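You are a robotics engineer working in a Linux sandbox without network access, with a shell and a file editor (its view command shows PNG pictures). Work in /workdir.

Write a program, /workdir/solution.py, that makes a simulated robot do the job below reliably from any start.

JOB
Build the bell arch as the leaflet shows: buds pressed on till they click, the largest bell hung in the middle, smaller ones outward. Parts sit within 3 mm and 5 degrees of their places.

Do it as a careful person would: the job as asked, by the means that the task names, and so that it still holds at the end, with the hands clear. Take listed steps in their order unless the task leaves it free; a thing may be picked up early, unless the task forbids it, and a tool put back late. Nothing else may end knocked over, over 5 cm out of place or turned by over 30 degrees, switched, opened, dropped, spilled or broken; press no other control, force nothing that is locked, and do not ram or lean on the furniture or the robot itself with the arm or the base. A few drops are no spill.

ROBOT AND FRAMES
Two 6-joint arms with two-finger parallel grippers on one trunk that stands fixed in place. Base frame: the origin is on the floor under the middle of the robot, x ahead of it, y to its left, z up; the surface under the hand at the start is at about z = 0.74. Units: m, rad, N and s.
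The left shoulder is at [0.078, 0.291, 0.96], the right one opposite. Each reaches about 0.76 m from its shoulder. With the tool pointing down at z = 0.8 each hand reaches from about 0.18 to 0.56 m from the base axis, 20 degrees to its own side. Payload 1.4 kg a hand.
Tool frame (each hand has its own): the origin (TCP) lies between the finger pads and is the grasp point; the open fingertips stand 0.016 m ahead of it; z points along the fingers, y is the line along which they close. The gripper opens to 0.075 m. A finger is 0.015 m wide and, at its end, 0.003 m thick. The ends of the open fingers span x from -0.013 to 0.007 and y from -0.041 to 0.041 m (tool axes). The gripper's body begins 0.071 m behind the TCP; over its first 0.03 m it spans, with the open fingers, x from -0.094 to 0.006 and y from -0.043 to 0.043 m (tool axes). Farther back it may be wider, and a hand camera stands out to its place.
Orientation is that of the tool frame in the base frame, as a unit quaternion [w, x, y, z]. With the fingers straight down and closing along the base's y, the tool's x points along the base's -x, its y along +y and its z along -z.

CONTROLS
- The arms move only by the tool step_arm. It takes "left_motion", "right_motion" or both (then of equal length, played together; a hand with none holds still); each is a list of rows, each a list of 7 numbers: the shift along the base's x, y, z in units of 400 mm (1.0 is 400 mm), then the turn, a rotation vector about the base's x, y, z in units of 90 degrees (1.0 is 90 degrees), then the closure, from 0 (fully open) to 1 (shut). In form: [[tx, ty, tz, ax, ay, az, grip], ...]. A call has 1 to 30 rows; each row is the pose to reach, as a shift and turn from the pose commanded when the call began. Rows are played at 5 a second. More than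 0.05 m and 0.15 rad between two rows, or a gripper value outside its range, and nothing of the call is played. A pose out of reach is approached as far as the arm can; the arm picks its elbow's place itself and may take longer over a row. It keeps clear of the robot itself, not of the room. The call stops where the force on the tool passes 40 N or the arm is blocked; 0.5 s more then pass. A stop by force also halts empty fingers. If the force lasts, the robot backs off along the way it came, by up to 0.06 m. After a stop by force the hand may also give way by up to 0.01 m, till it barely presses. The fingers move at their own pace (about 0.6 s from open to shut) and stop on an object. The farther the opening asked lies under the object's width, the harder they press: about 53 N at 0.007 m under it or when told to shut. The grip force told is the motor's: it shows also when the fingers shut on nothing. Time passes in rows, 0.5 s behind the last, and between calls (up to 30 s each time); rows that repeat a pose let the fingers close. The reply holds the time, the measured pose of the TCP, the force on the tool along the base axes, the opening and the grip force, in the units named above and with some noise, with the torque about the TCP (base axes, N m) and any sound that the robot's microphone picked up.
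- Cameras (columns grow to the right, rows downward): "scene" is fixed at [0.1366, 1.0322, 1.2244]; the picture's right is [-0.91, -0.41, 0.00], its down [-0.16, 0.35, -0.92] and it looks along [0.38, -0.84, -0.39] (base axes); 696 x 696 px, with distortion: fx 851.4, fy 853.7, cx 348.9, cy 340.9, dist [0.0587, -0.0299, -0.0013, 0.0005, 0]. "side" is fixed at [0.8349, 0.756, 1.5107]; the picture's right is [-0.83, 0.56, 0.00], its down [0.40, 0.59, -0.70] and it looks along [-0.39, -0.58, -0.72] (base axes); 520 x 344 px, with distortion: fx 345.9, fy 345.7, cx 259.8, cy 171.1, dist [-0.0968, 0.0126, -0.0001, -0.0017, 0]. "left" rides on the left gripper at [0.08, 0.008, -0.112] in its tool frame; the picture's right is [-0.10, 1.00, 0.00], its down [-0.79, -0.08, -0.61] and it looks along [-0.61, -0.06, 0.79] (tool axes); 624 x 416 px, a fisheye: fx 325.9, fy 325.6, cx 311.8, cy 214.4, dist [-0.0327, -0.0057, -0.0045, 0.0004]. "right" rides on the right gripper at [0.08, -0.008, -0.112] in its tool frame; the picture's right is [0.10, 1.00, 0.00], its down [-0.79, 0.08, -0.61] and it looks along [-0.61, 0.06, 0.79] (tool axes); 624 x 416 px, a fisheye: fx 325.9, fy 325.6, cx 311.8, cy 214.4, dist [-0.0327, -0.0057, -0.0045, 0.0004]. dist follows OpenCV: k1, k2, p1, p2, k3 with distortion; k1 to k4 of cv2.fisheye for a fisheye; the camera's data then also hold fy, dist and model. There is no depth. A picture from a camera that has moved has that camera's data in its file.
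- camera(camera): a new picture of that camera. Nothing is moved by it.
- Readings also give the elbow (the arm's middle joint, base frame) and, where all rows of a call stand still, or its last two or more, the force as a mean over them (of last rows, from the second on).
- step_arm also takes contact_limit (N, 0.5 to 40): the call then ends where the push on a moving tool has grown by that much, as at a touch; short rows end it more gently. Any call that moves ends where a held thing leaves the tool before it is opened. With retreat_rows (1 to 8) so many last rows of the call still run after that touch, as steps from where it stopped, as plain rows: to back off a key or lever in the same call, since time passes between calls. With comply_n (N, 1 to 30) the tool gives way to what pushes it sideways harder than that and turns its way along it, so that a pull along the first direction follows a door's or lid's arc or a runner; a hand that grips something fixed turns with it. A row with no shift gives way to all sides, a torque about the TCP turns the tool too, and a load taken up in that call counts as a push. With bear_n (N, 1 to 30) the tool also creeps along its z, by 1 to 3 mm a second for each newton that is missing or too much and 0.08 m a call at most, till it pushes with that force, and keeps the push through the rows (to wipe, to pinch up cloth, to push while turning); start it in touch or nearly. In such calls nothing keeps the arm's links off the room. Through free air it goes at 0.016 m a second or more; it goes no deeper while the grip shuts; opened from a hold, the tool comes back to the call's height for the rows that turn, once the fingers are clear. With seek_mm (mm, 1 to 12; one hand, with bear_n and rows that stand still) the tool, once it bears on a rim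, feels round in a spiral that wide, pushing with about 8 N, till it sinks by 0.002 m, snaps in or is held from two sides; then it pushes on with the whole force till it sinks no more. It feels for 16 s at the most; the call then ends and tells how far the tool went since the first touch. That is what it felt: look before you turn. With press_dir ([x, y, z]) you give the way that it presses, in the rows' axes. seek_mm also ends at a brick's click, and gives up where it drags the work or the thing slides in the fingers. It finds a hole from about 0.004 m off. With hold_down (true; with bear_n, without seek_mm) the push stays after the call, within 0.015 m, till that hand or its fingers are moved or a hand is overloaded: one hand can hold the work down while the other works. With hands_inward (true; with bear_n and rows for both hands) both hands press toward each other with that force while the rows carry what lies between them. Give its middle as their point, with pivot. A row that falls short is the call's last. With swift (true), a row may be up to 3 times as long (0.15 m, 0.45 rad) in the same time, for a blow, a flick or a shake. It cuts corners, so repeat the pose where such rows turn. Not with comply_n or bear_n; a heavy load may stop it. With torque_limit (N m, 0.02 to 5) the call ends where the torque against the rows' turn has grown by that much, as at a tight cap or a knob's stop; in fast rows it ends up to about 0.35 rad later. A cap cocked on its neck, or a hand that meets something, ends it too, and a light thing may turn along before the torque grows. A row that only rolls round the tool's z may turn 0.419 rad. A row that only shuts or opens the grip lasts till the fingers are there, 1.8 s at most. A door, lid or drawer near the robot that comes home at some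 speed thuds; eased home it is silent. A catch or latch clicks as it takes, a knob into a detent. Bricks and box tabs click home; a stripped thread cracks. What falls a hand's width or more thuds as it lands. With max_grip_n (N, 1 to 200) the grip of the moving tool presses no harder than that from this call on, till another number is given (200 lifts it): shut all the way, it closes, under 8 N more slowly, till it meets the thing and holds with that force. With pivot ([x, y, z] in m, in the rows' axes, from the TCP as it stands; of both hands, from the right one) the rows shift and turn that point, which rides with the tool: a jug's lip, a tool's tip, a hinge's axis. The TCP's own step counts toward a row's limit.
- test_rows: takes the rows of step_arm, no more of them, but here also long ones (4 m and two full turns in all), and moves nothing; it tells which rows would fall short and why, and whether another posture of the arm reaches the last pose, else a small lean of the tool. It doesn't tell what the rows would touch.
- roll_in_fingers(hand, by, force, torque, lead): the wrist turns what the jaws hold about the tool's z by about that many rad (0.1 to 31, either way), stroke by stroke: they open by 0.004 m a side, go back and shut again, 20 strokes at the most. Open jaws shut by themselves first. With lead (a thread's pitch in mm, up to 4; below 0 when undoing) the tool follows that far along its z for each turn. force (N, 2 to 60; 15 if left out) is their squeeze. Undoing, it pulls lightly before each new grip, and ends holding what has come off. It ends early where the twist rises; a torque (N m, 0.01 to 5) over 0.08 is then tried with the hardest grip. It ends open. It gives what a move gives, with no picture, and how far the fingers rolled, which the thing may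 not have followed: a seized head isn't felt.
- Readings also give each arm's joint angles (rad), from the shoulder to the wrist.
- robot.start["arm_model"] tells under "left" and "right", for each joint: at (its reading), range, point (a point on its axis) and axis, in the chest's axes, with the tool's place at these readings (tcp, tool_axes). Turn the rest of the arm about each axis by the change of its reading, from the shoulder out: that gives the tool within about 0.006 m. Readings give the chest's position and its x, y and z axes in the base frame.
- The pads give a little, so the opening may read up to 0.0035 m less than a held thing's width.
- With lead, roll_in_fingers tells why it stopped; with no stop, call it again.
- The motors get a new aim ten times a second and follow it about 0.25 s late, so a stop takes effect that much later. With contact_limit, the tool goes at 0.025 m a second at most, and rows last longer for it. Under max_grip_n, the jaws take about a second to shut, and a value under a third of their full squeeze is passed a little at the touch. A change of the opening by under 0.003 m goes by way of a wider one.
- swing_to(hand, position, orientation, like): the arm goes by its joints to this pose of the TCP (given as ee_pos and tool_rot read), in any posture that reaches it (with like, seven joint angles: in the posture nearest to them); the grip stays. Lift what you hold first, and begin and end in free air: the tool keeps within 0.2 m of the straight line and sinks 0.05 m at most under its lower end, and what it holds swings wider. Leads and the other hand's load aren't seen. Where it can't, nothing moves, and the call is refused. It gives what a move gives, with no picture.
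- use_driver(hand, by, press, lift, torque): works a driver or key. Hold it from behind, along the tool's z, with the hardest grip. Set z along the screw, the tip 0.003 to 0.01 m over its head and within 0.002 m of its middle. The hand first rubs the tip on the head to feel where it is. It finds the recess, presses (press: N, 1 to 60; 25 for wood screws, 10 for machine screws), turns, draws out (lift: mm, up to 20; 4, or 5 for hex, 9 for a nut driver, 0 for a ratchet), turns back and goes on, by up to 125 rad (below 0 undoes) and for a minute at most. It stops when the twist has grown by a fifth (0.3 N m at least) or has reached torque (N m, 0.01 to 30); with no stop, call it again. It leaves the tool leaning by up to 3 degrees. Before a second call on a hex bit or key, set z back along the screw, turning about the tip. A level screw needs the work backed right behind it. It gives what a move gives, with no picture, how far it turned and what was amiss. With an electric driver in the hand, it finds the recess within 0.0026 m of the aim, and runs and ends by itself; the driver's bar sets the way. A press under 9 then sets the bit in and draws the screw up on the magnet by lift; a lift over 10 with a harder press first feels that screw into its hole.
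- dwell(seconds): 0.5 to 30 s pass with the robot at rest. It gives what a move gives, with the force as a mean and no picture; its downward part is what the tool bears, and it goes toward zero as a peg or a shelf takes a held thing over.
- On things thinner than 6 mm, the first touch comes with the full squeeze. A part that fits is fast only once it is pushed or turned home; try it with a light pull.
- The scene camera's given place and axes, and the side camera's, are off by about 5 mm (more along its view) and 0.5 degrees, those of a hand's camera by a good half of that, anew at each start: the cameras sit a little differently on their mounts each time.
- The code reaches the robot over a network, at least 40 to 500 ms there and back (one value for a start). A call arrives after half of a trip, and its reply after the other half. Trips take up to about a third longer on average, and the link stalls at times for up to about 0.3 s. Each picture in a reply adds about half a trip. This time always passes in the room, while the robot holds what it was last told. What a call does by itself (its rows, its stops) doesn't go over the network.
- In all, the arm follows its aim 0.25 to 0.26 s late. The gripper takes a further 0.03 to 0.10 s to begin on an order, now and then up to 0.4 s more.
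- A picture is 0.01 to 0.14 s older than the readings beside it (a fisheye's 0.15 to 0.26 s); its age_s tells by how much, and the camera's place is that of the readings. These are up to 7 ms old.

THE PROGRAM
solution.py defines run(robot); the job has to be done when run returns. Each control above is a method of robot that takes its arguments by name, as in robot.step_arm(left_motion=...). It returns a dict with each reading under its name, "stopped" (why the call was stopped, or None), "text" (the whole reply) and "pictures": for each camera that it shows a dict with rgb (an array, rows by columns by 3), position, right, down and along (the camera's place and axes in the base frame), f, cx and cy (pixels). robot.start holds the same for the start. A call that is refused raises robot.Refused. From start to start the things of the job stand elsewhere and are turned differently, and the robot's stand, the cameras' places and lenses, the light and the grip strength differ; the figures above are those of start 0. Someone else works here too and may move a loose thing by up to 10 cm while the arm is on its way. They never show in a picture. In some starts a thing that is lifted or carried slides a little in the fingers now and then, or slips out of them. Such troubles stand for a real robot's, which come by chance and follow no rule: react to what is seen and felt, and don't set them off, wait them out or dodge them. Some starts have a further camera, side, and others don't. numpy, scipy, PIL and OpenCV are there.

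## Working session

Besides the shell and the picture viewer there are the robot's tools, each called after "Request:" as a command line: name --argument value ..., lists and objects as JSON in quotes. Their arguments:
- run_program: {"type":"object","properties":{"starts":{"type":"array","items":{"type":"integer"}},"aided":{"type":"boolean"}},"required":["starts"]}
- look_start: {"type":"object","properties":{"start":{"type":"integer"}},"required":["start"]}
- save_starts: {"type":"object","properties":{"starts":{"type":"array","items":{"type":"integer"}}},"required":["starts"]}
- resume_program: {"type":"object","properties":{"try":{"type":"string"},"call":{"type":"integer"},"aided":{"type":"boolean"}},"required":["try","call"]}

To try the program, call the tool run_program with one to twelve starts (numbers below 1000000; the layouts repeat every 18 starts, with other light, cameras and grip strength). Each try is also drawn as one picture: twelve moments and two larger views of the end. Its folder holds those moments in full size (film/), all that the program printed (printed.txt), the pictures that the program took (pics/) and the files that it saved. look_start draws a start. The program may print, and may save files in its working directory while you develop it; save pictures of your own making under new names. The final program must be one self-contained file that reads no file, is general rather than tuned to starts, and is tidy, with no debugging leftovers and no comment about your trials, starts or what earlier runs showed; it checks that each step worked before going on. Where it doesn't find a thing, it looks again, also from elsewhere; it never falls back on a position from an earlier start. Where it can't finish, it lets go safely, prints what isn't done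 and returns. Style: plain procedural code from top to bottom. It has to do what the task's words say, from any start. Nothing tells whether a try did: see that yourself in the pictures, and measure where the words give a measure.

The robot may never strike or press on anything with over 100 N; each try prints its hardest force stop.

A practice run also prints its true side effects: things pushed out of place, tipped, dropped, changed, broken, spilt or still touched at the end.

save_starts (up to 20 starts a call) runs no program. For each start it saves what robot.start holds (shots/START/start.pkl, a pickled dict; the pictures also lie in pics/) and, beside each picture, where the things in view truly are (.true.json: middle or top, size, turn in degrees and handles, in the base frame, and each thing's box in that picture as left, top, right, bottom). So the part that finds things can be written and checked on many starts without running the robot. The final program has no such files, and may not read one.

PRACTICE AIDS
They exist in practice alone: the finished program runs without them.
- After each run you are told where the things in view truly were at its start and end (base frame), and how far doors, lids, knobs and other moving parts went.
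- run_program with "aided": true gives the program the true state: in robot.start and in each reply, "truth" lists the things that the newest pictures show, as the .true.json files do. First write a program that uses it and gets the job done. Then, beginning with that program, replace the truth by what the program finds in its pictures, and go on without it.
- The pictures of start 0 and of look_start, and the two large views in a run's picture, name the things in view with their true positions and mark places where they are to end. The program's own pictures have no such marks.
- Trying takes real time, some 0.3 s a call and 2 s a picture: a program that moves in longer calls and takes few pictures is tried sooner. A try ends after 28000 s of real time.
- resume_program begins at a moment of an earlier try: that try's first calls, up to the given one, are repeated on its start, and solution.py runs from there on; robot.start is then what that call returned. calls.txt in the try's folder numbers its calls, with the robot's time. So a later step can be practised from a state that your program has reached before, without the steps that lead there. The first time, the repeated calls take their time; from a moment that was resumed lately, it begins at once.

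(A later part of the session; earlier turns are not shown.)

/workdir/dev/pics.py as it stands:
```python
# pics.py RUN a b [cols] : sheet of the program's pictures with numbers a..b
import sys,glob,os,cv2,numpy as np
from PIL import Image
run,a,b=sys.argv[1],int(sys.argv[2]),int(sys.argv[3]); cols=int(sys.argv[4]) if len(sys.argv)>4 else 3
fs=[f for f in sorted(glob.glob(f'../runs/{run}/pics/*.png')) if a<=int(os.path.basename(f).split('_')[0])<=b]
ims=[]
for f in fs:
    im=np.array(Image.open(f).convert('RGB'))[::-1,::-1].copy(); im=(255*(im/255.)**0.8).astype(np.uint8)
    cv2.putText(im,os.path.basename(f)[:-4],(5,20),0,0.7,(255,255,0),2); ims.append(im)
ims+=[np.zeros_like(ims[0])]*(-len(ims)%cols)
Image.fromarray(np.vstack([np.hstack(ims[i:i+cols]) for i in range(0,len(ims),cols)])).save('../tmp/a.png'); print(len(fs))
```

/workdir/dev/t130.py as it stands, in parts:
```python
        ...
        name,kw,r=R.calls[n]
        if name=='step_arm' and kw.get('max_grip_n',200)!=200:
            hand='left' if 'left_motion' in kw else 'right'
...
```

```bash
cd /workdir && cat src/70_plan.py src/75_search.py
```

```text
# ---------------------------------------------------------------- choosing grips and places

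def blocks_of(kind):
    """Boxes and cylinders (middle, half sizes; in mm) that enclose a thing."""
    if kind in BELLS:
        radius, height = BELLS[kind]
        body = height - BELL_HEAD
        return [((0, 0, 0.1 * body), (radius, 0.1 * body)), ((0, 0, 0.35 * body), (0.83 * radius, 0.15 * body)),
                ((0, 0, 0.7 * body), (0.7 * radius, 0.2 * body)), ((0, 0, height - 13), (2, 11.3, 13))]
    return {"post": [((0, 0, 10), (7, 10)), ((0, 0, 82), (14.5, 63)), ((0, 0, 162), (5, 17))],
            "bud": [((0, 0, 14), (11, 14)), ((0, 0, 34), (6, 7))],
            "plinth": [((0, 0, 6.5), (50, 195, 6.5)), ((0, 0, 24), (44, 188, 11))],
            "lintel": [((0, 0, 11), (11, 185, 11)), ((6, 0, 33), (4, 134, 11)), ((6, 0, 52), (4, 30, 11))]
            + [((-30, k * HOOK_PITCH, 12.5), (20, 2, 5)) for k in range(-3, 4)],
            "leaflet": [((20, 0, 149), (20, LEAFLET[0] / 2, 149))]}[kind]


def solids_of(thing):
    """A thing's blocks, grown by a margin that is wider round what topples easily."""
    T = thing.T @ frame(turn(1, np.arctan2(LEAFLET[1], LEAFLET[2]))) if thing.kind == "leaflet" else thing.T
    shaky = thing.kind == "post" and not thing.placed and T[2, 2] > 0.5
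    margin = 0.008 if shaky else 0.004 if thing.kind == "leaflet" else 0.0 if thing.placed or thing.kind == "plinth" else 0.002
    return [solid(T, np.array(middle) * MM, np.array(half) * MM, margin) for middle, half in blocks_of(thing.kind)]


def ground_solids(job):
    blocks = [((0, 0, -9), (FELT_HALF[0] + 5, FELT_HALF[1] + 5, 9))]
    for x, y, length, width, height in (RIB, (*CUP[:3], *CUP[2:4])):
        blocks += [((x, side * y, height / 2), (length / 2, width / 2, height / 2)) for side in (-1, 1)]
    return ([solid(job.board, np.array(middle) * MM, np.array(half) * MM) for middle, half in blocks]
            + [solid(frame(), (0.6, 0, TABLE_TOP - 0.05), (0.6, 1.5, 0.05))])


def obstacles(job, arm, *ignored):
    return fixed_solids(arm.hand) + [part for thing in others(job, *ignored) for part in solids_of(thing)]


def new_grip(name, point, widths, tilt, headings, cost, depth=9.0, force=200.0):
    """A way to hold a thing: tool poses in its frame, all alike by the thing's symmetry."""
    R = tool_axes(np.array(headings) * DEG, tilt * DEG)
    return SimpleNamespace(name=name, tilt=tilt, widths=np.array(widths) * MM, gap=(widths[1] + 15) * MM, cost=cost, force=force,
                           point=np.array(point) * MM, poses=frame(R, (point - R @ (-1.0, 0, depth)) * MM))


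def grips_of(kind):
    round_about, sideways = np.arange(0, 360, 10), [*range(-135, -35, 7), *range(44, 150, 7)]
    if kind == "post":
        return ([new_grip("pin", (0, 0, 160), (6, 13), tilt, round_about, abs(tilt - 15) / 120 + 0.3 * (tilt < -20))
                 for tilt in (-65, -58, -52, -47, -43, -30, -15, 0, 10, 20, 27, 40, 50)]
                + [new_grip("belly", (0, 0, 48), (21, 31), tilt, round_about, 0.7, 10.0) for tilt in sideways])
    if kind == "bud":
        return ([new_grip("base", (0, 0, 13.5), (17, 25), tilt, round_about, abs(tilt - 30) / 100, 9.5) for tilt in range(-20, 60, 10)]
                + [new_grip("side", (0, 0, 10), (17, 25), tilt, round_about, 0.6, 11.0) for tilt in sideways + [*range(157, 220, 8)]])
    if kind == "lintel":
        return ([new_grip("crest", (6.3, 0, 45), (4, 11), tilt, [heading], 0.1 + abs(tilt) / 200, 5)
                 for heading in (90, -90) for tilt in (-15, 0, 15, 30)]
                + [new_grip("hooks", (-35, side * HOOK_PITCH / 2, 13), (43, 50), tilt, [heading], abs(tilt - best) / 100)
                   for heading, best, tilts in ((0, 35, (20, 28, 35, 42, 50, 62, 75)), (180, 10, (-65, -50, 0, 8, 16, 24)))
                   for tilt in tilts for side in (-1, 1)])
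    radius, height = BELLS[kind]
    ring, body = height - RING_RADIUS - RING_WIRE, height - BELL_HEAD
    return ([new_grip("ring", (0, 0, ring), (18, 26), tilt, (0, 180), abs(tilt - 35) / 150, 7, 20.0) for tilt in range(-20, 50, 10)]
            + [new_grip("skirt", (0, 0, 0.5 * body), (1.3 * radius - 3, 2 * radius + 3), tilt, (heading, heading + 180),
                        0.55 + abs(wrap(heading, 180)) / 300, 11.5, 20.0)
               for tilt in [-28, -20, 0, 15, 30] + sideways for heading in range(0, 180, 15)])


def clear_of_palm(grip, shape):
    """Whether a thing held like this stays clear of the gripper's body."""
    points = apply(inverse(grip.poses[0]), shape["skin"])
    return (np.linalg.norm(points[:, None] - HAND_BALLS[:, :3], axis=-1) - HAND_BALLS[:, 3]).min() > 0.005


def usable_grips(shapes):
    return {kind: [grip for grip in grips_of(kind) if clear_of_palm(grip, shapes[kind])] for kind in STEPS}


def rate(job, arm, ways, openings, solids):
    """A mark for each row of tool poses: higher with more room for the joints and the hand, -inf where it will not do."""
    q = solve_joints(arm.base, ways)
    joints = joint_room(arm, q).min(1)
    marks = 0.5 * np.minimum(joints / 0.25, 1) - 0.1 * np.abs(q[..., 4:]).sum(2).max(1)
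    stretch = np.maximum(STRETCHED - q[..., 2], 0)
    marks -= stretch[:, 0] + stretch.max(1)
    valid, least = np.flatnonzero(joints > 0.03), np.full(len(ways), 0.012)
    for stage in range(ways.shape[1]):
        centres, radii = arm_balls(arm, q[valid, stage], openings[valid])
        above = gaps(centres, radii - 0.003 * (radii < 0.0037) + 0.006 * (radii > 0.015), ground_solids(job)) > 0.001
        valid, centres = valid[above], centres[above]
        as_read = arm_balls(SimpleNamespace(base=arm_base(arm.hand)), q[valid, stage] - arm.offsets, openings[valid])
        least[valid] = np.min([least[valid], gaps(centres, radii, solids), gaps(*as_read, fixed_solids(arm.hand)) - 0.006], 0)
        valid = valid[least[valid] > 0.001]
    marks = np.where(np.isin(np.arange(len(ways)), valid), marks + least / 0.012, -np.inf)
    for hand, T in job.refused:
        if hand == arm.hand:
            marks -= 0.6 * (np.abs(ways[:, 0] - T)[:, :3].max(1) @ (1, 1, 1, 10) < 0.7)
    return marks


def best_of(job, marks_of, tools):
    """The best mark that either arm has for any of these tool poses, with that arm and pose."""
    options = [(marks.max(), arm, tools[np.argmax(marks)]) for arm in job.arms.values() for marks in [marks_of(arm)]]
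    return max(options, key=lambda option: option[0])


def backed(T, by=0.045):
    return T @ frame(p=(0, 0, -by))


def new_spot(T, approach, pitches=(0,), pivot=(0.0, 0.0, 0.0), **more):
    """Where a thing lies or is to go, the shifts that it comes by, and how far it may be pitched about pivot when let go."""
    return SimpleNamespace(**dict(dict(T=T, approach=np.array(approach), pitches=pitches, pivot=pivot, goal=False, cost=0.0), **more))


def pitched(job, kind, spot, tools, pitch):
    """Tool poses turned about their own y through the spot's pivot; a thing set down like that keeps its height."""
    pivot = apply(spot.T, spot.pivot)
    R = rotation(tools[:, :3, 1] * pitch * DEG)
    skin = apply(spot.T, job.shapes[kind]["skin"]) - pivot
    lift = (not spot.goal) * (skin[:, 2].min() - (R[:, 2] @ skin.T).min(1))
    return frame(R @ tools[:, :3, :3], pivot + lift[:, None] * UP + (R @ (tools[:, :3, 3] - pivot)[..., None])[..., 0])


def in_sight(arm, tools, point):
    """The angle by which a point lies inside the picture of the hand's camera, for an array of tool poses."""
    x, y, z = ((inverse(tools) @ np.r_[point, 1])[:, :3] - arm.mount[:3, 3]).T
    return np.minimum(25 * DEG - np.abs(np.arctan2(-x, z) - 26 * DEG), 45 * DEG - np.arctan2(np.abs(y), z))


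def choices(job, thing, spot):
    """For each hand and grip in turn: the risk of using it at this spot, and the best tool pose and pitch."""
    grips = job.grips[thing.kind]
    owner = np.concatenate([[k] * len(grip.poses) for k, grip in enumerate(grips)] * len(spot.pitches))
    plain = spot.T @ np.concatenate([grip.poses for grip in grips])
    tools = np.concatenate([pitched(job, thing.kind, spot, plain, pitch) for pitch in spot.pitches])
    pitches, count = np.repeat(spot.pitches, len(plain)), 2 * len(grips)
    names, openings, costs = (np.array([getattr(grip, key) for grip in grips])[owner] for key in ("name", "gap", "cost"))
    found = SimpleNamespace(spot=spot, risks=np.full(count, np.inf), tools=np.zeros((count, 4, 4)), pitches=np.zeros(count))
    upright = (tools[:, 2, 2] < -0.45) & (np.abs(tools[:, 2, 1]) < 0.45)
    for first, arm in zip((0, len(grips)), job.arms.values()):
        sight = in_sight(arm, tools, apply(spot.T, spot.pivot))
        steep = unit((tools @ arm.mount)[:, :3, 3] - spot.T[:3, 3])[:, 2]
        useful = (names != "crest") & (sight > 0) if spot.goal else upright
        for name in set(names[useful]):
            some = np.flatnonzero(useful & (names == name))
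            own = solids_of(SimpleNamespace(kind="lintel", T=spot.T, placed=True))[:3] if name == "hooks" else []
            ways = np.stack([tools[some], backed(tools[some])] + [shifted(tools[some], by) for by in spot.approach], 1)
            marks = rate(job, arm, ways, openings[some], obstacles(job, arm, thing) + own)
            marks -= np.abs(pitches[some]) / 60 + spot.cost + costs[some]
            marks -= spot.goal * (np.maximum(0.4 - 3 * sight[some], 0) + (thing.kind == "post") * np.maximum(1.0 - 4 * steep[some], 0))
            marks -= spot.goal * {"side": 0.2, "skirt": 0.4, "rim": 0.4}.get(name, 0)
            order = np.argsort(marks)[np.isfinite(np.sort(marks))]
            keys = first + owner[some[order]]
            found.risks[keys], found.tools[keys], found.pitches[keys] = np.exp(-2 * marks[order]), tools[some[order]], pitches[some[order]]
    return found


def lying_at(T):
    """The spot from which a thing is lifted: straight up, or a little toward the robot if it does not stand."""
    return new_spot(T, [0.035 * UP - 0.012 * X_AXIS * (T[2, 2] < 0.9)])


def add_rim_grips(job, bell):
    """For a lying bell that the usual grips can hardly reach: add the best pinches on its rim, a little askew if need be."""
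    if choices(job, bell, lying_at(bell.T)).risks.min() < 1.5:
        return
    R = np.array([tool_axes(yaw * DEG, tilt * DEG, roll * DEG)
                  for yaw in range(-90, 91, 4) for tilt in range(20, 62, 2) for roll in range(-35, 36, 7)])
    R, radius = R[np.abs(R[:, :, 1] @ bell.T[:3, 2]) < 0.35], BELLS[bell.kind][0]
    tools = frame(R, apply(bell.T, 0.004 * UP) + 0.002 * UP - R @ (-0.001, 0, 0.0115))
    ways = np.stack([tools, backed(tools), shifted(tools, lying_at(bell.T).approach[0])], 1)
    for arm in job.arms.values():
        marks = rate(job, arm, ways, np.full(len(R), (2 * radius + 18) * MM), obstacles(job, arm, bell))
        marks -= 2 * np.abs(R[:, :, 1] @ bell.T[:3, 2])
        slants = np.round(R[:, 2, 1] / 0.12)
        for k in {np.argmax(np.where(slants == slant, marks, -np.inf)) for slant in np.unique(slants[np.isfinite(marks)])}:
            grip = new_grip("rim", (0, 0, 4), (1.5 * radius, 2 * radius + 3), 0, [0], 0.7, force=20.0)
            grip.poses = frame(turn(2, [0, np.pi])) @ inverse(bell.T) @ tools[k]
            job.grips[bell.kind].append(grip)


def in_socket(plinth, slot):
    return plinth @ frame(p=np.array([SOCKET_X, slot * SPAN, 35 - ENTRY["post"]]) * MM)


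def places_of(job, kind):
    """The places of this kind of part in the arch, by their slots."""
    plinth = things_of(job, "plinth")[0].T
    shoulders = {post.slot: apply(post.T, SHOULDER * MM * UP) for post in things_of(job, "post") if post.placed}
    if kind == "post":
        spots = [new_spot(in_socket(plinth, slot), [0.026 * UP, 0.05 * UP], slot=slot) for slot in (-1, 1)]
    elif kind == "lintel":
        span = shoulders[1] - shoulders[-1]
        axes = np.array([unit(np.cross(span, UP)), unit(span), np.cross(unit(np.cross(span, UP)), unit(span))]).T
        spots = [new_spot(frame(axes, shoulders[-1] + span / 2), [0.047 * UP], slot=0)]
    elif kind == "bud":
        spots = [new_spot(frame(plinth[:3, :3], shoulders[slot] + BAR[1] * MM * UP), [0.027 * UP], slot=slot) for slot in (-1, 1)]
    else:
        lintel, ring = things_of(job, "lintel")[0].T, (BELLS[kind][1] - 2 * RING_WIRE) * MM * UP
        axes, number = turn(2, yaw_of(lintel)), list(BELLS).index(kind)
        way = np.array([(0, 0, 5), (-4, 0, 9.5), (-17, 0, 11.4), (-25, 0, 11.4)]) * MM @ axes.T
        spots = [new_spot(frame(axes, apply(lintel, np.array([HOOK[2][0], slot * HOOK_PITCH, HUNG_RING]) * MM) - ring),
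                          way, (0, -12, 12, -24, 24, -34, 34), ring, slot=slot) for slot in sorted({-number, number})]
    return {spot.slot: SimpleNamespace(**dict(vars(spot), goal=True)) for spot in spots}


def goals_of(job, kind):
    taken = [thing.slot for thing in things_of(job, kind) if thing.placed]
    return [spot for slot, spot in places_of(job, kind).items() if slot not in taken]


def goal_choices(job, thing):
    return [choices(job, thing, spot) for spot in goals_of(job, thing.kind)]


def resting_spots(job, thing, near):
    """Free places on the felt or the plinth to put a thing down, those in the open and close to near first.

    A small thing that leans on something may be let go at a slant, to settle on its side.
    """
    kind, skin = thing.kind, job.shapes[thing.kind]["skin"]
    plinth = things_of(job, "plinth")[0]
    places = [apply(job.board, (x, y, 0)) for x in np.arange(-0.12, 0.13, 0.04) for y in np.arange(-0.39, 0.4, 0.06)]
    places += [apply(plinth.T, (x, y, 0.035)) for x in (-0.022, 0.0) for y in (-0.1, -0.05, 0, 0.05, 0.1) if not job.reserved]
    if kind == "lintel":
        turns = [turn(2, yaw_of(plinth.T) + (yaw + flip) * DEG) for yaw in (0, 22, -22) for flip in (0, 180)]
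    else:
        standing = range(0, 180, 30) if kind in BELLS else [0]
        lying = turn(1, (105 if kind in BELLS else 90) * DEG)
        rolled = turn(2, np.arctan2(thing.T[2, 1], -thing.T[2, 0]) * (kind in BELLS and thing.T[2, 2] < 0.5))
        turns = [turn(2, yaw * DEG) for yaw in standing] + [turn(2, yaw * DEG) @ lying @ rolled for yaw in range(0, 360, 30)]
    tipped = np.array([0, -0.4, 0.4, -0.75, 0.75, -1, 1]) * STEADY_TILT.get(kind, 0)
    slanted = np.array([0, -20, 20, -40, 40]) * (kind in STEPS[2:] and (thing.T[2, 2] < -0.4 or 0.2 < thing.T[2, 2] < 0.95))
    around = [part for other in others(job, thing, plinth) for part in solids_of(other)] + fixed_solids("left") + job.reserved
    room = gaps(np.array(places)[:, None] + 0.02 * UP, 0.0, around + solids_of(plinth), 0.08)
    for k in np.argsort(np.linalg.norm((places - near)[:, :2], axis=1) - 3 * room):
        place = places[k]
        solids = around + ground_solids(job)[1:-1] + solids_of(plinth) * bool(place[2] < FELT_TOP + 0.01)
        for R in turns:
            T = frame(R, place - R @ (MIDDLE[kind] * MM * UP) * [1, 1, 0] - (skin @ R[2]).min() * UP)
            points, stands = apply(T, skin), R[2, 2] > 0.9
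            low = points[(points[:, 2] < place[2] + 0.002) & (np.linalg.norm(points - place, axis=1) < 0.07)]
            level = np.all(np.abs(ground_height(job, low) - place[2]) < 0.005) and np.all(on_board(job, low, -0.012 if stands else -0.04))
            raised = points + np.maximum(place[2] + 0.008 - points[:, 2:], 0) * UP
            if level and (stands or place[2] < FELT_TOP + 0.01) and gaps(raised[None], 0.0, solids)[0] > 0.006:
                cost = 0.7 * (kind == "post") if stands else 0.2
                yield new_spot(shifted(T, 0.001 * UP), [0.025 * UP], np.unique(tipped if stands else slanted), cost=cost)


def safest_move(job, thing, take, goals, stops):
    """The first pick and place of the least risky way to a goal. stops lists the choices to leave and to retake at each resting place."""
    leaves = goals + [leave for leave, _ in stops]
    risks = np.array([leave.risks + 0.1 * np.linalg.norm((leave.spot.T - thing.T)[:3, 3]) for leave in leaves])
    retakes = np.array([retake.risks + 0.04 + 0.05 * thing.moves for _, retake in stops]).reshape(-1, risks.shape[1])
    after = np.r_[np.zeros(len(goals)), np.full(len(stops), np.inf)]
    for _ in range(4):
        after[len(goals):] = (retakes + (risks + after[:, None]).min(0)).min(1)
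    total = take.risks + risks + after[:, None] + 100 * job.early * (after[:, None] == 0)
    place, key = np.unravel_index(np.argmin(total), total.shape)
    hand, number = divmod(key, len(job.grips[thing.kind]))
    return SimpleNamespace(thing=thing, hand=HANDS[hand], grip=job.grips[thing.kind][number], take=take.tools[key], spot=leaves[place].spot,
                           leave=leaves[place].tools[key], pitch=leaves[place].pitches[key], risk=total[place, key])


def plan_route(job, thing, take, goals):
    """Weigh more and more resting places till a way is safe enough. Returns its first move, or None."""
    stops, move = [], safest_move(job, thing, take, goals, [])
    for spot in resting_spots(job, thing, 0.6 * goals[0].spot.T[:3, 3] + 0.4 * thing.T[:3, 3]):
        if move.risk < 0.45 + 0.005 * len(stops) or len(stops) > 500 or np.isinf(take.risks.min()):
            break
        stops.append((choices(job, thing, spot), choices(job, thing, lying_at(spot.T))))
        move = safest_move(job, thing, take, goals, stops)
    return move if move.risk < 100 else None


def plan_move(job, kind):
    """The next pick and place on the way of a part of this kind into the arch, or None."""
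    options = [(thing, choices(job, thing, lying_at(thing.T)), goal_choices(job, thing))
               for thing in things_of(job, kind) if not thing.placed]
    options.sort(key=lambda option: safest_move(job, *option, []).risk)
    return next(filter(None, (plan_route(job, *option) for option in options)), None)


def when_due(job, kind):
    """The job with the arch added as it will stand when this kind of part is next."""
    future = SimpleNamespace(**dict(vars(job), early=True, reserved=solids_of(things_of(job, "plinth")[0])))
    for earlier in STEPS[:STEPS.index(kind)]:
        added = [SimpleNamespace(kind=earlier, T=spot.T, placed=True, slot=spot.slot) for spot in goals_of(future, earlier)]
        future.things = added + future.things
    return future


def plan_fetch(job):
    """A move that brings out early a part that the arch would shut in, or None."""
    for thing in (thing for thing in job.things if thing.kind in STEPS[2:] and not thing.placed and thing.moves < 2):
        future = when_due(job, thing.kind)
        take, later = (choices(world, thing, lying_at(thing.T)) for world in (job, future))
        if later.risks.min() > take.risks.min() + 0.25:
            move = plan_route(future, thing, take, goal_choices(future, thing))
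            if move:
                return move
    return None


# ---------------------------------------------------------------- getting about, and searching

SURVEY = {"left": [(0.27, 0.20, 1.0, -15, 0), (0.45, 0.27, 0.99, -65, 8), (0.42, 0.36, 0.99, 0, 32), (0.40, 0.45, 0.99, 75, 10),
                   (0.36, 0.54, 0.99, -30, 10), (0.27, 0.44, 1.0, 10, 0), (0.22, 0.57, 0.99, 25, 0)],
          "right": [(0.27, -0.07, 0.99, 15, 0), (0.39, -0.08, 0.99, 75, 12), (0.42, -0.16, 0.99, 10, 30), (0.44, -0.22, 0.99, -60, 12),
                    (0.43, -0.40, 0.99, 55, 8), (0.28, -0.24, 1.0, -10, 0), (0.26, -0.4, 1.0, -5, 0)]}


def load_of(job, arm):
    if arm.held is None:
        return None
    skin = apply(arm.grasp, job.shapes[arm.held.kind]["skin"])
    return np.c_[skin, np.full(len(skin), 0.002)]


def travel(job, arm, T):
    """Take the tool to T on a clear way."""
    goal = solve_joints(arm.base, T)
    if joint_room(arm, goal) < 0:
        return False
    other = other_arm(job, arm)
    centres, radii = arm_balls(other, posture(other)[None], other.opening)
    solids = (obstacles(job, arm, arm.held) + ground_solids(job)
              + [solid(frame(), centre, (0, 0), radius + 0.015) for centre, radius in zip(centres[0], radii) if radius > 0.011])
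    for _ in range(2):
        ways = (plan_path(arm, posture(arm), goal, solids, max(arm.opening, arm.asked), load_of(job, arm), margin)
                for margin in (0.03, 0.018, 0.008))
        corners = next(filter(None, ways), None)
        if corners is None or play(job, arm, timed(arm, corners, 1.0 if arm.held is None else 0.6) + [goal]):
            return corners is not None
        if arm.held is not None:
            set_fingers(job, arm, 0.0)
            if not holds(arm):
                break
    return False


def park(job, arm):
    T = frame(tool_axes(SIDE[arm.hand] * 45 * DEG, 15 * DEG), (0.22, SIDE[arm.hand] * 0.49, 1.02))
    return np.linalg.norm((pose(arm) - T)[:3, 3]) < 0.03 or travel(job, arm, T)


def survey(job):
    """Pictures of the whole table from high enough to pass over everything."""
    views = []
    for hand in HANDS:
        arm = job.arms[hand]
        for x, y, z, yaw, tilt in SURVEY[hand]:
            q = solve_joints(arm_base(hand), frame(tool_axes(yaw * DEG, tilt * DEG), (x, y, z)))
            play(job, arm, timed(arm, [posture(arm), q]) + [q])
            views.append(take_view(job, arm))
    return views


def look_at(job, point, earlier, distance=0.27, thing=None):
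    """A new picture of a point or a thing there, from where nothing hides it and unlike the earlier ones; or None."""
    R = np.array([tool_axes(yaw * DEG, tilt * DEG) for yaw in range(-105, 106, 15) for tilt in (-15, 0, 15, 30, 45)])
    rays, options = [unit(view["T"][:3, 3] - point) for view in earlier], []
    for arm in job.arms.values():
        tools = np.concatenate([frame(R, point - R @ (arm.mount[:3, 3] + far * unit((-forward, 0, 1))))
                                for far in (distance, 1.25 * distance, 1.6 * distance) for forward in (0.3, 0.55)])
        eyes = (tools @ arm.mount)[:, :3, 3]
        solids = obstacles(job, arm)
        marks = rate(job, arm, np.stack([tools, shifted(tools, -0.03 * UP)], 1), np.full(len(tools), FULL_OPENING), solids)
        sight = point + unit(eyes - point)[:, None] * np.arange(0.02 if thing else 0.05, distance, 0.008)[:, None]
        marks -= (gaps(sight, 0.0, obstacles(job, arm, thing)) < 0.008) + 3 * np.linalg.norm(eyes - point, axis=1)
        marks -= 0.3 * np.linalg.norm(tools[:, :3, 3] - pose(arm)[:3, 3], axis=1)
        marks -= 3 * np.max([np.maximum(unit(eyes - point) @ ray, 0.7) for ray in rays] + [np.full(len(eyes), 0.7)], 0)
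        marks[tools[:, 2, 3] < job.safe_height] = -np.inf
        options += [(marks[k], arm, tools[k]) for k in np.argsort(-marks)[:3] if np.isfinite(marks[k])]
    for _, arm, T in sorted(options, key=lambda option: -option[0]):
        arm.asked = FULL_OPENING
        if park(job, other_arm(job, arm)) and travel(job, arm, T):
            return take_view(job, arm)
    return None


def search(job, kind, near=None):
    """Look for a missing thing of this kind: round the place where it was last, then all over the table."""
    job.safe_height = 1.0 if "plinth" in missing(job) else 0.975 if "post" in missing(job) else 0.9 if "lintel" in missing(job) else 0.86
    rounds = [] if near is None else [[near] * 2, [near + 0.09 * way for way in circle(1, 4)[0]]]
    rounds += [[apply(job.board, (x, y, 0)) for x in (-0.1, 0.2)] for y in (0, 0.2, -0.2, 0.4, -0.4, 0.55, -0.55)] * 2
    views, count = [], len(things_of(job, kind))
    for points in rounds:
        for point in points:
            view = look_at(job, np.r_[point[:2], FELT_TOP + 0.01], views[-4:])
            views += [view] if view else []
        find_things(job, views[-6:])
        if len(things_of(job, kind)) > count:
            break
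    job.safe_height = 0.86
    return len(things_of(job, kind)) > count


def lose(job, thing):
    """Forget where a thing is, and search for it."""
    job.things, job.lost = others(job, thing), thing
    return search(job, thing.kind, middle_of(thing))
```

```bash
cd /workdir/dev && python pics.py 028_start219 503 540 3 && cat ../src/30_paths.py && cat ../runs/028_start219/calls.txt | sed -n 355,420p | tr '\n' ';' | sed 's/step_arm/s/g'
```

```text
11


# ---------------------------------------------------------------- clearance and paths

def finger_balls():
    rows = [(13, (-2, 4), 3), (6, (-8, 3), 3.5), (-2, (-14, -5, 3), 4), (-15, (-27, -14, 0), 6),
            (-30, (-45, -30, -15, -2), 9), (-50, (-84, -65, -45, -25, -6), 12)]
    return np.array([(x, r, z, r) for z, xs, r in rows for x in xs]) * MM


FINGER_BALLS = finger_balls()
HAND_BALLS = np.array([(x, y, -82, 18) for x in (-79, -45, -10) for y in (-27, 0, 27)]
                      + [(-44, 0, z, 33) for z in (-110, -140, -170, -200)]
                      + [(x, 0, -120, 9) for x in (0, 15, 30, 45, 60)] + [(88, 0, -120, 21)]) * MM


def arm_balls(arm, q, opening, load=None):
    """Balls (x, y, z, radius) that cover the arm, for an array of postures. load: balls in the tool frame."""
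    shoulder, elbow, fourth, wrist, B, T = links(arm.base, q)
    local = np.vstack([FINGER_BALLS, FINGER_BALLS * [1, -1, 1, 1], HAND_BALLS] + ([] if load is None else [load]))
    spread = np.sign(local[:, 1]) * (np.arange(len(local)) < 2 * len(FINGER_BALLS)) * np.reshape(opening, (-1, 1)) / 2
    centres = [local[:, :3] @ T[:, :3, :3].transpose(0, 2, 1) + T[:, None, :3, 3] + spread[..., None] * T[:, None, :3, 1]]
    radii = [local[:, 3]]
    for a, b, shares, radius in ((shoulder, elbow, (0.6, 0.8, 1.0), 0.045), (elbow, fourth, (0.25, 0.5, 0.75, 1.0), 0.04),
                                 (wrist, wrist + B[:, :, 0], (0.07,), 0.043)):
        centres.append(a[:, None] + np.array(shares)[:, None] * (b - a)[:, None])
        radii.append(np.full(len(shares), radius))
    return np.concatenate(centres, 1), np.concatenate(radii)


def solid(T, centre, half, radius=0.0):
    """A box (three half sizes) or an upright cylinder (radius, half height), grown by radius and given in the frame T."""
    return T[:3, :3], apply(T, centre), np.asarray(half, float), radius


def gaps(centres, radii, solids, horizon=0.03):
    """The least distance, up to horizon, between any ball and any solid, for each posture."""
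    least, radii = np.full(len(centres), horizon), np.broadcast_to(radii, centres.shape[1]).astype(np.float32)
    points = np.ascontiguousarray(centres.T, np.float32)
    low, high = (points.min(2, initial=9) - radii - horizon).T, (points.max(2, initial=-9) + radii + horizon).T
    for R, centre, half, radius in solids:
        reach = np.abs(R) @ half[[0, -2, -1]] + radius
        near = np.all((centre + reach > low) & (centre - reach < high), 1)
        if near.any():
            x, y, z = np.abs(np.tensordot(np.float32(R.T), points[:, near] - np.float32(centre)[:, None, None], 1))
            out = np.array([x, y, z] if len(half) == 3 else [np.sqrt(x * x + y * y), z]) - np.float32(half)[:, None, None]
            distance = np.sqrt((np.maximum(out, 0) ** 2).sum(0)) + np.minimum(out.max(0), 0)
            least = np.minimum(least, (distance - radii[near, None]).min(0) - radius)
    return least


def fixed_solids(hand):
    """The robot's own stand and mast, and the foot of this arm."""
    base = frame()
    return [solid(base, (0, 0, 0.835), (0.162, 0.48, 0.03)),
            solid(base, (-0.07, 0, 1.2), (0, 0, 0.4), 0.05),
            solid(arm_base(hand), (0, 0, -0.04), (0, 0, 0.04), 0.05)]


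def joint_line(a, b, step=0.03):
    count = int(np.ceil(np.abs((b - a) * [1.5, 1.5, 1.3, 0.9, 0.8, 0.5]).max() / step)) + 1
    return np.linspace(a, b, max(count, 2))


def grown_way(start, goal, free, raised):
    """Corner postures that join start and goal: by the raised postures over them, or else by two trees grown from there."""
    pairs = sorted(((a, b) for bs in [raised(goal)] for a in raised(start) for b in bs),
                   key=lambda ab: np.abs(ab[0] - start).sum() + np.abs(ab[0] - ab[1]).sum() + np.abs(ab[1] - goal).sum())
    for a, b in pairs:
        if free(a, b):
            return [start, a, b, goal]
    rng = np.random.default_rng(0)
    trees = [[[start]] + [[start, a] for a, _ in pairs[-1:]], [[goal]] + [[goal, b] for _, b in pairs[-1:]]]
    for attempt in range(500):
        grow, other = trees[attempt % 2], trees[1 - attempt % 2]
        aim = rng.uniform([-1.4, -0.7, 0.7, 0.0, -0.9, -1.9], [1.4, 0.9, 2.1, 1.5, 0.9, 1.9])
        branch = min(grow, key=lambda way: np.linalg.norm(way[-1] - aim))
        aim = branch[-1] + (aim - branch[-1]) * rng.uniform(0.1, 0.6)
        if free(branch[-1], aim):
            grow.append(branch + [aim])
            meet = min(other, key=lambda way: np.linalg.norm(way[-1] - aim))
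            if free(aim, meet[-1]):
                return (grow[-1] + meet[::-1])[::1 - 2 * (attempt % 2)]
    return None


def tightened(arm, way, free):
    """The way with its corners dropped or moved so that it is shorter, lower and farther from the robot's stand."""
    def cost(corners):
        q = np.concatenate([np.linspace(a, b, 6) for a, b in zip(corners[:-1], corners[1:])])
        tcp = tool_pose(arm.base, q)[:, :3, 3]
        steps = np.linalg.norm(np.diff(np.c_[tcp, 0.1 * q], axis=0), axis=1)
        return steps @ (1 + 10 * np.maximum(tcp[1:, 2] - 0.95, 0) + 20 * np.maximum(0.25 - tcp[1:, 0], 0))

    rng = np.random.default_rng(0)
    for _ in range(250):
        k = 1 + int(rng.uniform() * (len(way) - 2))
        a, corner, b = (way + way[-1:])[k - 1:k + 2]
        moved = corner + rng.uniform() ** 2 * (a + rng.uniform() * (b - a) - corner + 0.15 * rng.normal(size=6))
        if len(way) > 2 and rng.uniform() < 0.25 and cost([a, b]) < cost([a, corner, b]) + 0.05 and free(a, b):
            way = way[:k] + way[k + 1:]
        elif (len(way) > 2 and joint_room(arm, moved) > 0.03 and cost([a, moved, b]) < cost([a, corner, b])
              and free(a, moved) and free(moved, b)):
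            way = way[:k] + [moved] + way[k + 1:]
    return way


def plan_path(arm, start, goal, solids, opening, load, margin):
    """Corner postures of a clear way from start to goal, or None. Near its ends it may pass as close as they lie."""
    ends = np.array([start, goal])
    end_room, end_tcp = gaps(*arm_balls(arm, ends, opening, load), solids) - 0.002, tool_pose(arm.base, ends)[:, :3, 3]

    def free(a, b):
        q = joint_line(a, b)
        away = np.linalg.norm(tool_pose(arm.base, q)[:, None, :3, 3] - end_tcp, axis=-1)
        need = np.minimum((end_room + 8 * margin * away).min(1), margin)
        return np.all(gaps(*arm_balls(arm, q, opening, load), solids) >= need)

    def raised(q):
        T = tool_pose(arm.base, q)
        inward = unit((arm.base - T)[:3, 3] * [1, 1, 0])
        shifts = [h * UP + back * inward for h in (0.06, 0.12, 0.2) for back in (0.0, 0.07)]
        options = solve_joints(arm.base, np.array([shifted(T, s) for s in shifts]))
        return [q] + [o for o in options if joint_room(arm, o) > 0.05 and free(q, o)]

    if free(start, goal):
        return [start, goal]
    way = grown_way(start, goal, free, raised)
    return way and tightened(arm, way, free)


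def timed(arm, corners, speed=1.0):
    """One posture for each row along the corners, slower at every corner."""
    rows = []
    for a, b in zip(corners[:-1], corners[1:]):
        if np.abs(b - a).max() < 1e-6:
            continue
        q = joint_line(a, b)
        T = tool_pose(arm.base, q)
        shift = np.linalg.norm(np.diff(T[:, :3, 3], axis=0), axis=1)
        swing = np.linalg.norm(rotvec(T[1:, :3, :3] @ T[:-1, :3, :3].transpose(0, 2, 1)), axis=1)
        length = np.r_[0, np.cumsum(np.maximum(np.maximum(shift / 0.042, swing / 0.135), np.abs(q[1] - q[0]).max() / 0.16))]
        steps = np.r_[0.5, np.ones(max(int(np.ceil(length[-1] / speed - 1)), 0)), 0.5]
        share = np.interp(np.cumsum(steps) / steps.sum() * length[-1], length, np.linspace(0, 1, len(q)))
        rows += list(a + share[:, None] * (b - a)) + [b]
    return rows
355 577.3 s s;356 578.5 s s;357 580.3 s s;358 582.7 s s;359 583.6 s s;360 585.4 s s;361 585.5 s camera;362 592.5 s s;363 593.6 s s;364 593.7 s camera;365 595.3 s s;366 596.5 s s;367 597.9 s s;368 599.0 s s;369 599.1 s camera;370 600.5 s s;371 602.1 s s;372 602.1 s camera;373 608.8 s s;374 609.0 s camera;375 611.0 s s;376 611.0 s camera;377 612.4 s s;378 613.5 s s;379 614.7 s s;380 617.1 s s;381 618.0 s s;382 619.8 s s;383 619.9 s camera;384 627.8 s s;385 630.6 s s;386 630.7 s camera;387 632.3 s s;388 633.5 s s;389 634.8 s s;390 636.0 s s;391 636.1 s camera;392 637.5 s s;393 639.0 s s;394 639.1 s camera;395 668.2 s s;396 671.6 s s;397 671.7 s camera;398 673.6 s s;399 673.6 s camera;400 675.0 s s;401 676.2 s s;402 677.3 s s;403 678.5 s s;404 679.6 s s;405 680.6 s s;406 681.5 s s;407 683.3 s s;408 683.4 s camera;409 688.0 s s;410 688.1 s camera;411 689.6 s s;412 691.0 s s;413 692.0 s s;414 693.5 s s;415 693.6 s camera;416 714.7 s s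;417 714.7 s camera;418 716.2 s s;419 716.2 s camera;420 717.6 s s;
```

View /workdir/tmp/a.png

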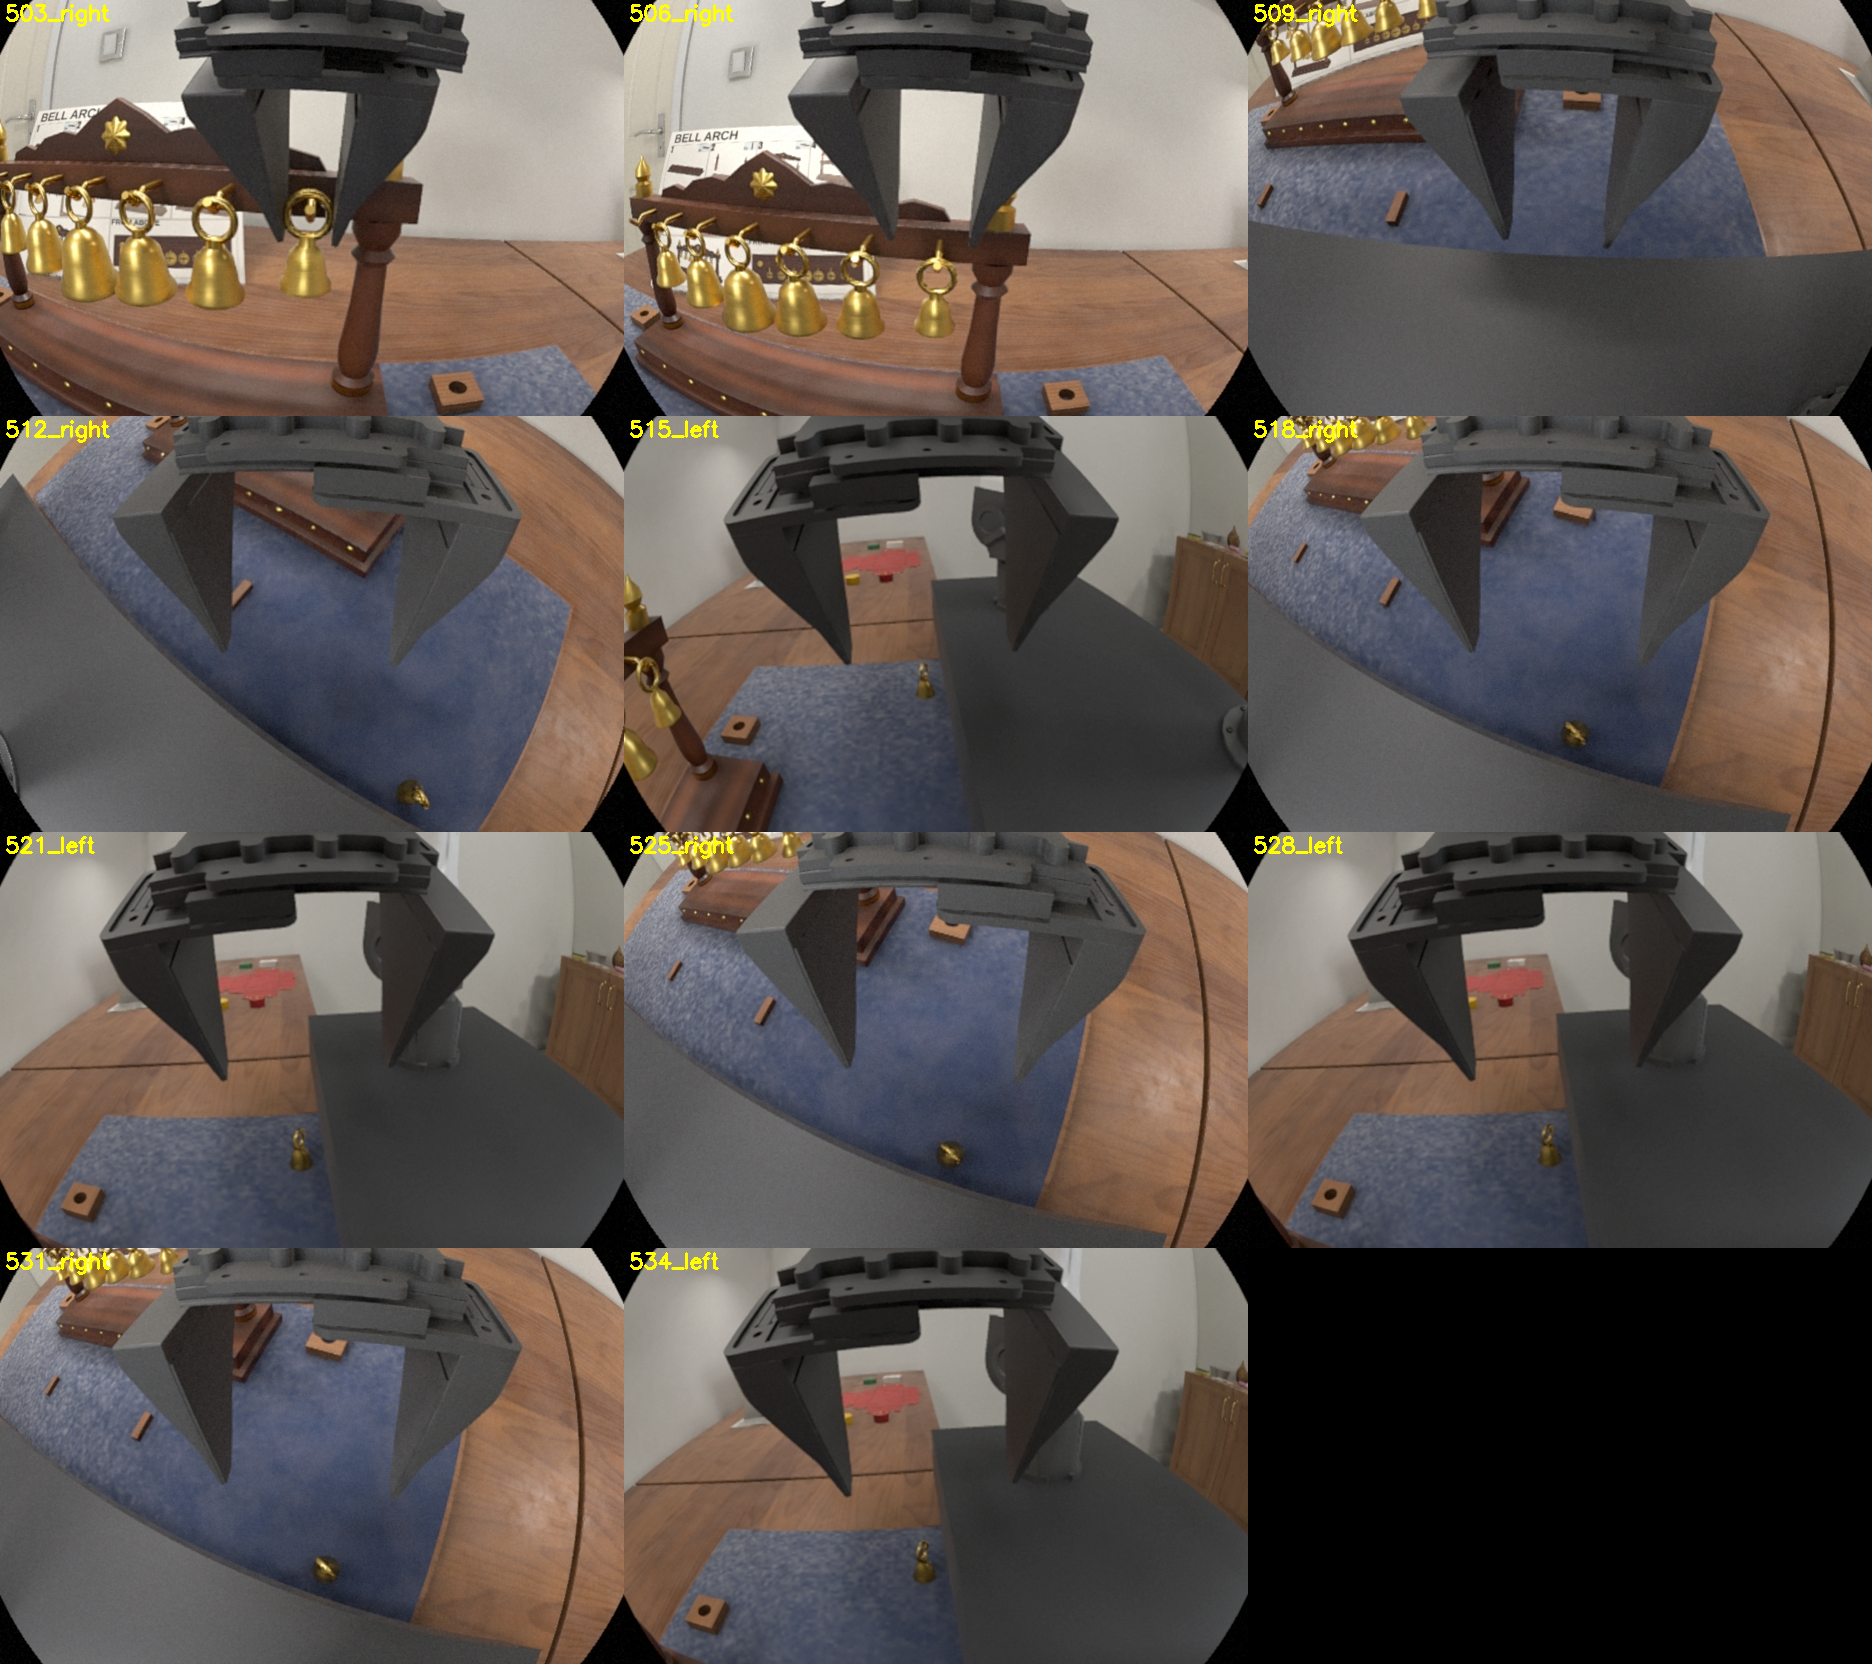

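```bash
cd /workdir/dev && cat lib.py | head -40; sed -n 1,158p ../src/10_geometry.py | grep -n -A14 "def tool_axes\|def joint_room\|^LIMITS\|def solve_joints\|def arm_base\|^JOINT" | head -120; ls -d ../runs/*_start{3,39,57,75,93,111,129,147,165,183,201}; ls ../runs/026_start201/state*
```

```text
import glob,os,sys,time,pickle
os.environ.setdefault('OMP_NUM_THREADS','1')
sys.path.insert(0,'/workdir/dev')
for _f in sorted(glob.glob(''+os.environ.get("SRC","/workdir/src")+'/*.py')): exec(compile(open(_f).read(),_f,'exec'))
from util import sheet
from proxy import read
np.set_printoptions(precision=2,suppress=True,linewidth=170)
COL=[(0,255,0),(0,255,255),(255,255,0),(255,0,255),(255,128,0),(120,120,255),(255,0,0)]
def draw(view,items,K=2,crop=None,flip=True):
    im=cv2.resize((255*(view['rgb'].clip(0,255)/255.)**0.75).astype(np.uint8),None,fx=K,fy=K,interpolation=cv2.INTER_CUBIC); allp=[]
    for shape,T,screens in items:
        P,N,st,px=visible_outline(view,shape,T,screens); allp.append(px)
        for u,s in zip(px,st): cv2.circle(im,tuple(int(v) for v in (u+0.5)*K),0 if K<3 else 1,COL[s],-1)
    if crop:
        p=allp[0]; c=((p.min(0)+p.max(0))/2*K).astype(int) if len(p) else np.array([300,200])*K
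        im=np.pad(im,((crop,crop),(crop,crop),(0,0)))[c[1]+crop//2:c[1]+crop//2+crop,c[0]+crop//2:c[0]+crop//2+crop]
    return im[::-1,::-1] if flip and view['lens']['model']=='fisheye' else im
def kind_of(name): return [k for k in ('large','medium','small','tiny','bud','post','lintel','plinth','board','leaflet','') if k in name][0]
92:JOINT_LOW = np.array([-2.2, -1.53, 0.42, -1.53, -1.53, -2.05])
93:JOINT_HIGH = np.array([2.2, 2.05, 3.0, 1.53, 1.53, 2.05])
94-
95-
96:def arm_base(hand):
97-    return frame(p=(0.06, 0.3 * SIDE[hand], 0.96))
98-
99-
100-def links(base, q):
101-    """Shoulder, elbow, fourth joint and wrist, the axes of the fourth link, and the tool's pose."""
102-    q = np.asarray(q, float)
103-    A = base[:3, :3] @ turn(2, q[..., 0])
104-    shoulder = base[:3, 3] + A @ [0.02, 0, 0]
105-    elbow = shoulder + A @ turn(1, q[..., 1]) @ [0, 0, 0.264]
106-    fourth = elbow + A @ turn(1, q[..., 1] + q[..., 2] - np.pi / 2) @ [0.245, 0, 0.06]
107-    B = A @ turn(1, q[..., 1] + q[..., 2] + q[..., 3] - np.pi)
108-    wrist = fourth + B @ [0, 0, -0.074]
109-    R = B @ turn(0, q[..., 4]) @ turn(2, q[..., 5]) @ TOOL_DOWN
110-    return shoulder, elbow, fourth, wrist, B, frame(R, wrist + R @ WRIST_TO_TCP)
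--
117:def solve_joints(base, T):
118-    """Joint angles for an array of tool poses; NaN where the arm is too short."""
119-    T = inverse(base) @ T
120-    R = T[..., :3, :3]
121-    w = T[..., :3, 3] - R @ WRIST_TO_TCP
122-    heading = np.arctan2(w[..., 1], w[..., 0])
123-    M = turn(2, -heading) @ R @ TOOL_DOWN
124-    pitch = np.arctan2(M[..., 0, 2], M[..., 2, 2])
125-    out = np.hypot(w[..., 0], w[..., 1]) - 0.02 + 0.074 * np.sin(pitch)
126-    up = w[..., 2] + 0.074 * np.cos(pitch)
127-    upper, fore = 0.264, np.hypot(0.245, 0.06)
128-    cosine = (out ** 2 + up ** 2 - upper ** 2 - fore ** 2) / (2 * upper * fore)
129-    bend = np.arccos(np.where(np.abs(cosine) <= 1, cosine, np.nan))
130-    lean = np.arctan2(out, up) - np.arctan2(fore * np.sin(bend), upper + fore * np.cos(bend))
131-    elbow = bend + np.arctan2(0.06, 0.245)
--
136:def joint_room(arm, q):
137-    """How far the tightest joint is from its end; negative where the pose is out of reach."""
138-    low, high = JOINT_LOW + np.maximum(arm.offsets, 0), JOINT_HIGH + np.minimum(arm.offsets, 0)
139-    return np.nan_to_num(np.minimum(q - low, high - q).min(-1), nan=-1.0)
140-
141-
142:def tool_axes(yaw, tilt, roll=0.0):
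143-    """Tool axes: heading yaw, fingers tilted forward from straight down, then rolled about themselves."""
144-    return turn(2, yaw) @ turn(1, -np.asarray(tilt, float)) @ turn(2, roll) @ TOOL_DOWN
145-
146-
147-def gravity_torques(q):
148-    """Rough torques of the arm's own weight about its joints."""
149-    shoulder, elbow, fourth, wrist, B, T = links(frame(), q)
150-    side = turn(2, q[0])[:, 1]
151-    joints = [(shoulder, side), (elbow, side), (fourth, side), (wrist, B[:, 0])]
152-    masses = [(1.2, (shoulder + elbow) / 2), (1.0, (elbow + fourth) / 2), (0.45, (fourth + wrist) / 2),
153-              (1.1, wrist + 0.06 * T[:3, 2])]
154-    torques = np.zeros(6)
155-    for j, (point, axis) in enumerate(joints):
156-        moment = sum(mass * (centre - point) for mass, centre in masses[j:])
../runs/005_start3
../runs/009_start3
../runs/010_start3
../runs/015_start39
../runs/018_start93
../runs/021_start39
../runs/022_start39
../runs/023_start111
../runs/024_start183
../runs/026_start183
../runs/026_start201
../runs/026_start201/state111.pkl
../runs/026_start201/state202.pkl
../runs/026_start201/state230.pkl
../runs/026_start201/state233.pkl
../runs/026_start201/state259.pkl
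../runs/026_start201/state28.pkl
../runs/026_start201/state280.pkl
../runs/026_start201/state303.pkl
../runs/026_start201/state327.pkl
../runs/026_start201/state346.pkl
../runs/026_start201/state368.pkl
../runs/026_start201/state388.pkl
../runs/026_start201/state410.pkl
../runs/026_start201/state429.pkl
../runs/026_start201/state452.pkl
../runs/026_start201/state475.pkl
../runs/026_start201/state494.pkl
../runs/026_start201/state506.pkl
../runs/026_start201/state514.pkl
../runs/026_start201/state541.pkl
../runs/026_start201/state61.pkl
../runs/026_start201/state94.pklls: cannot access '../runs/*_start57': No such file or directory
ls: cannot access '../runs/*_start75': No such file or directory
ls: cannot access '../runs/*_start129': No such file or directory
ls: cannot access '../runs/*_start147': No such file or directory
ls: cannot access '../runs/*_start165': No such file or directory
```

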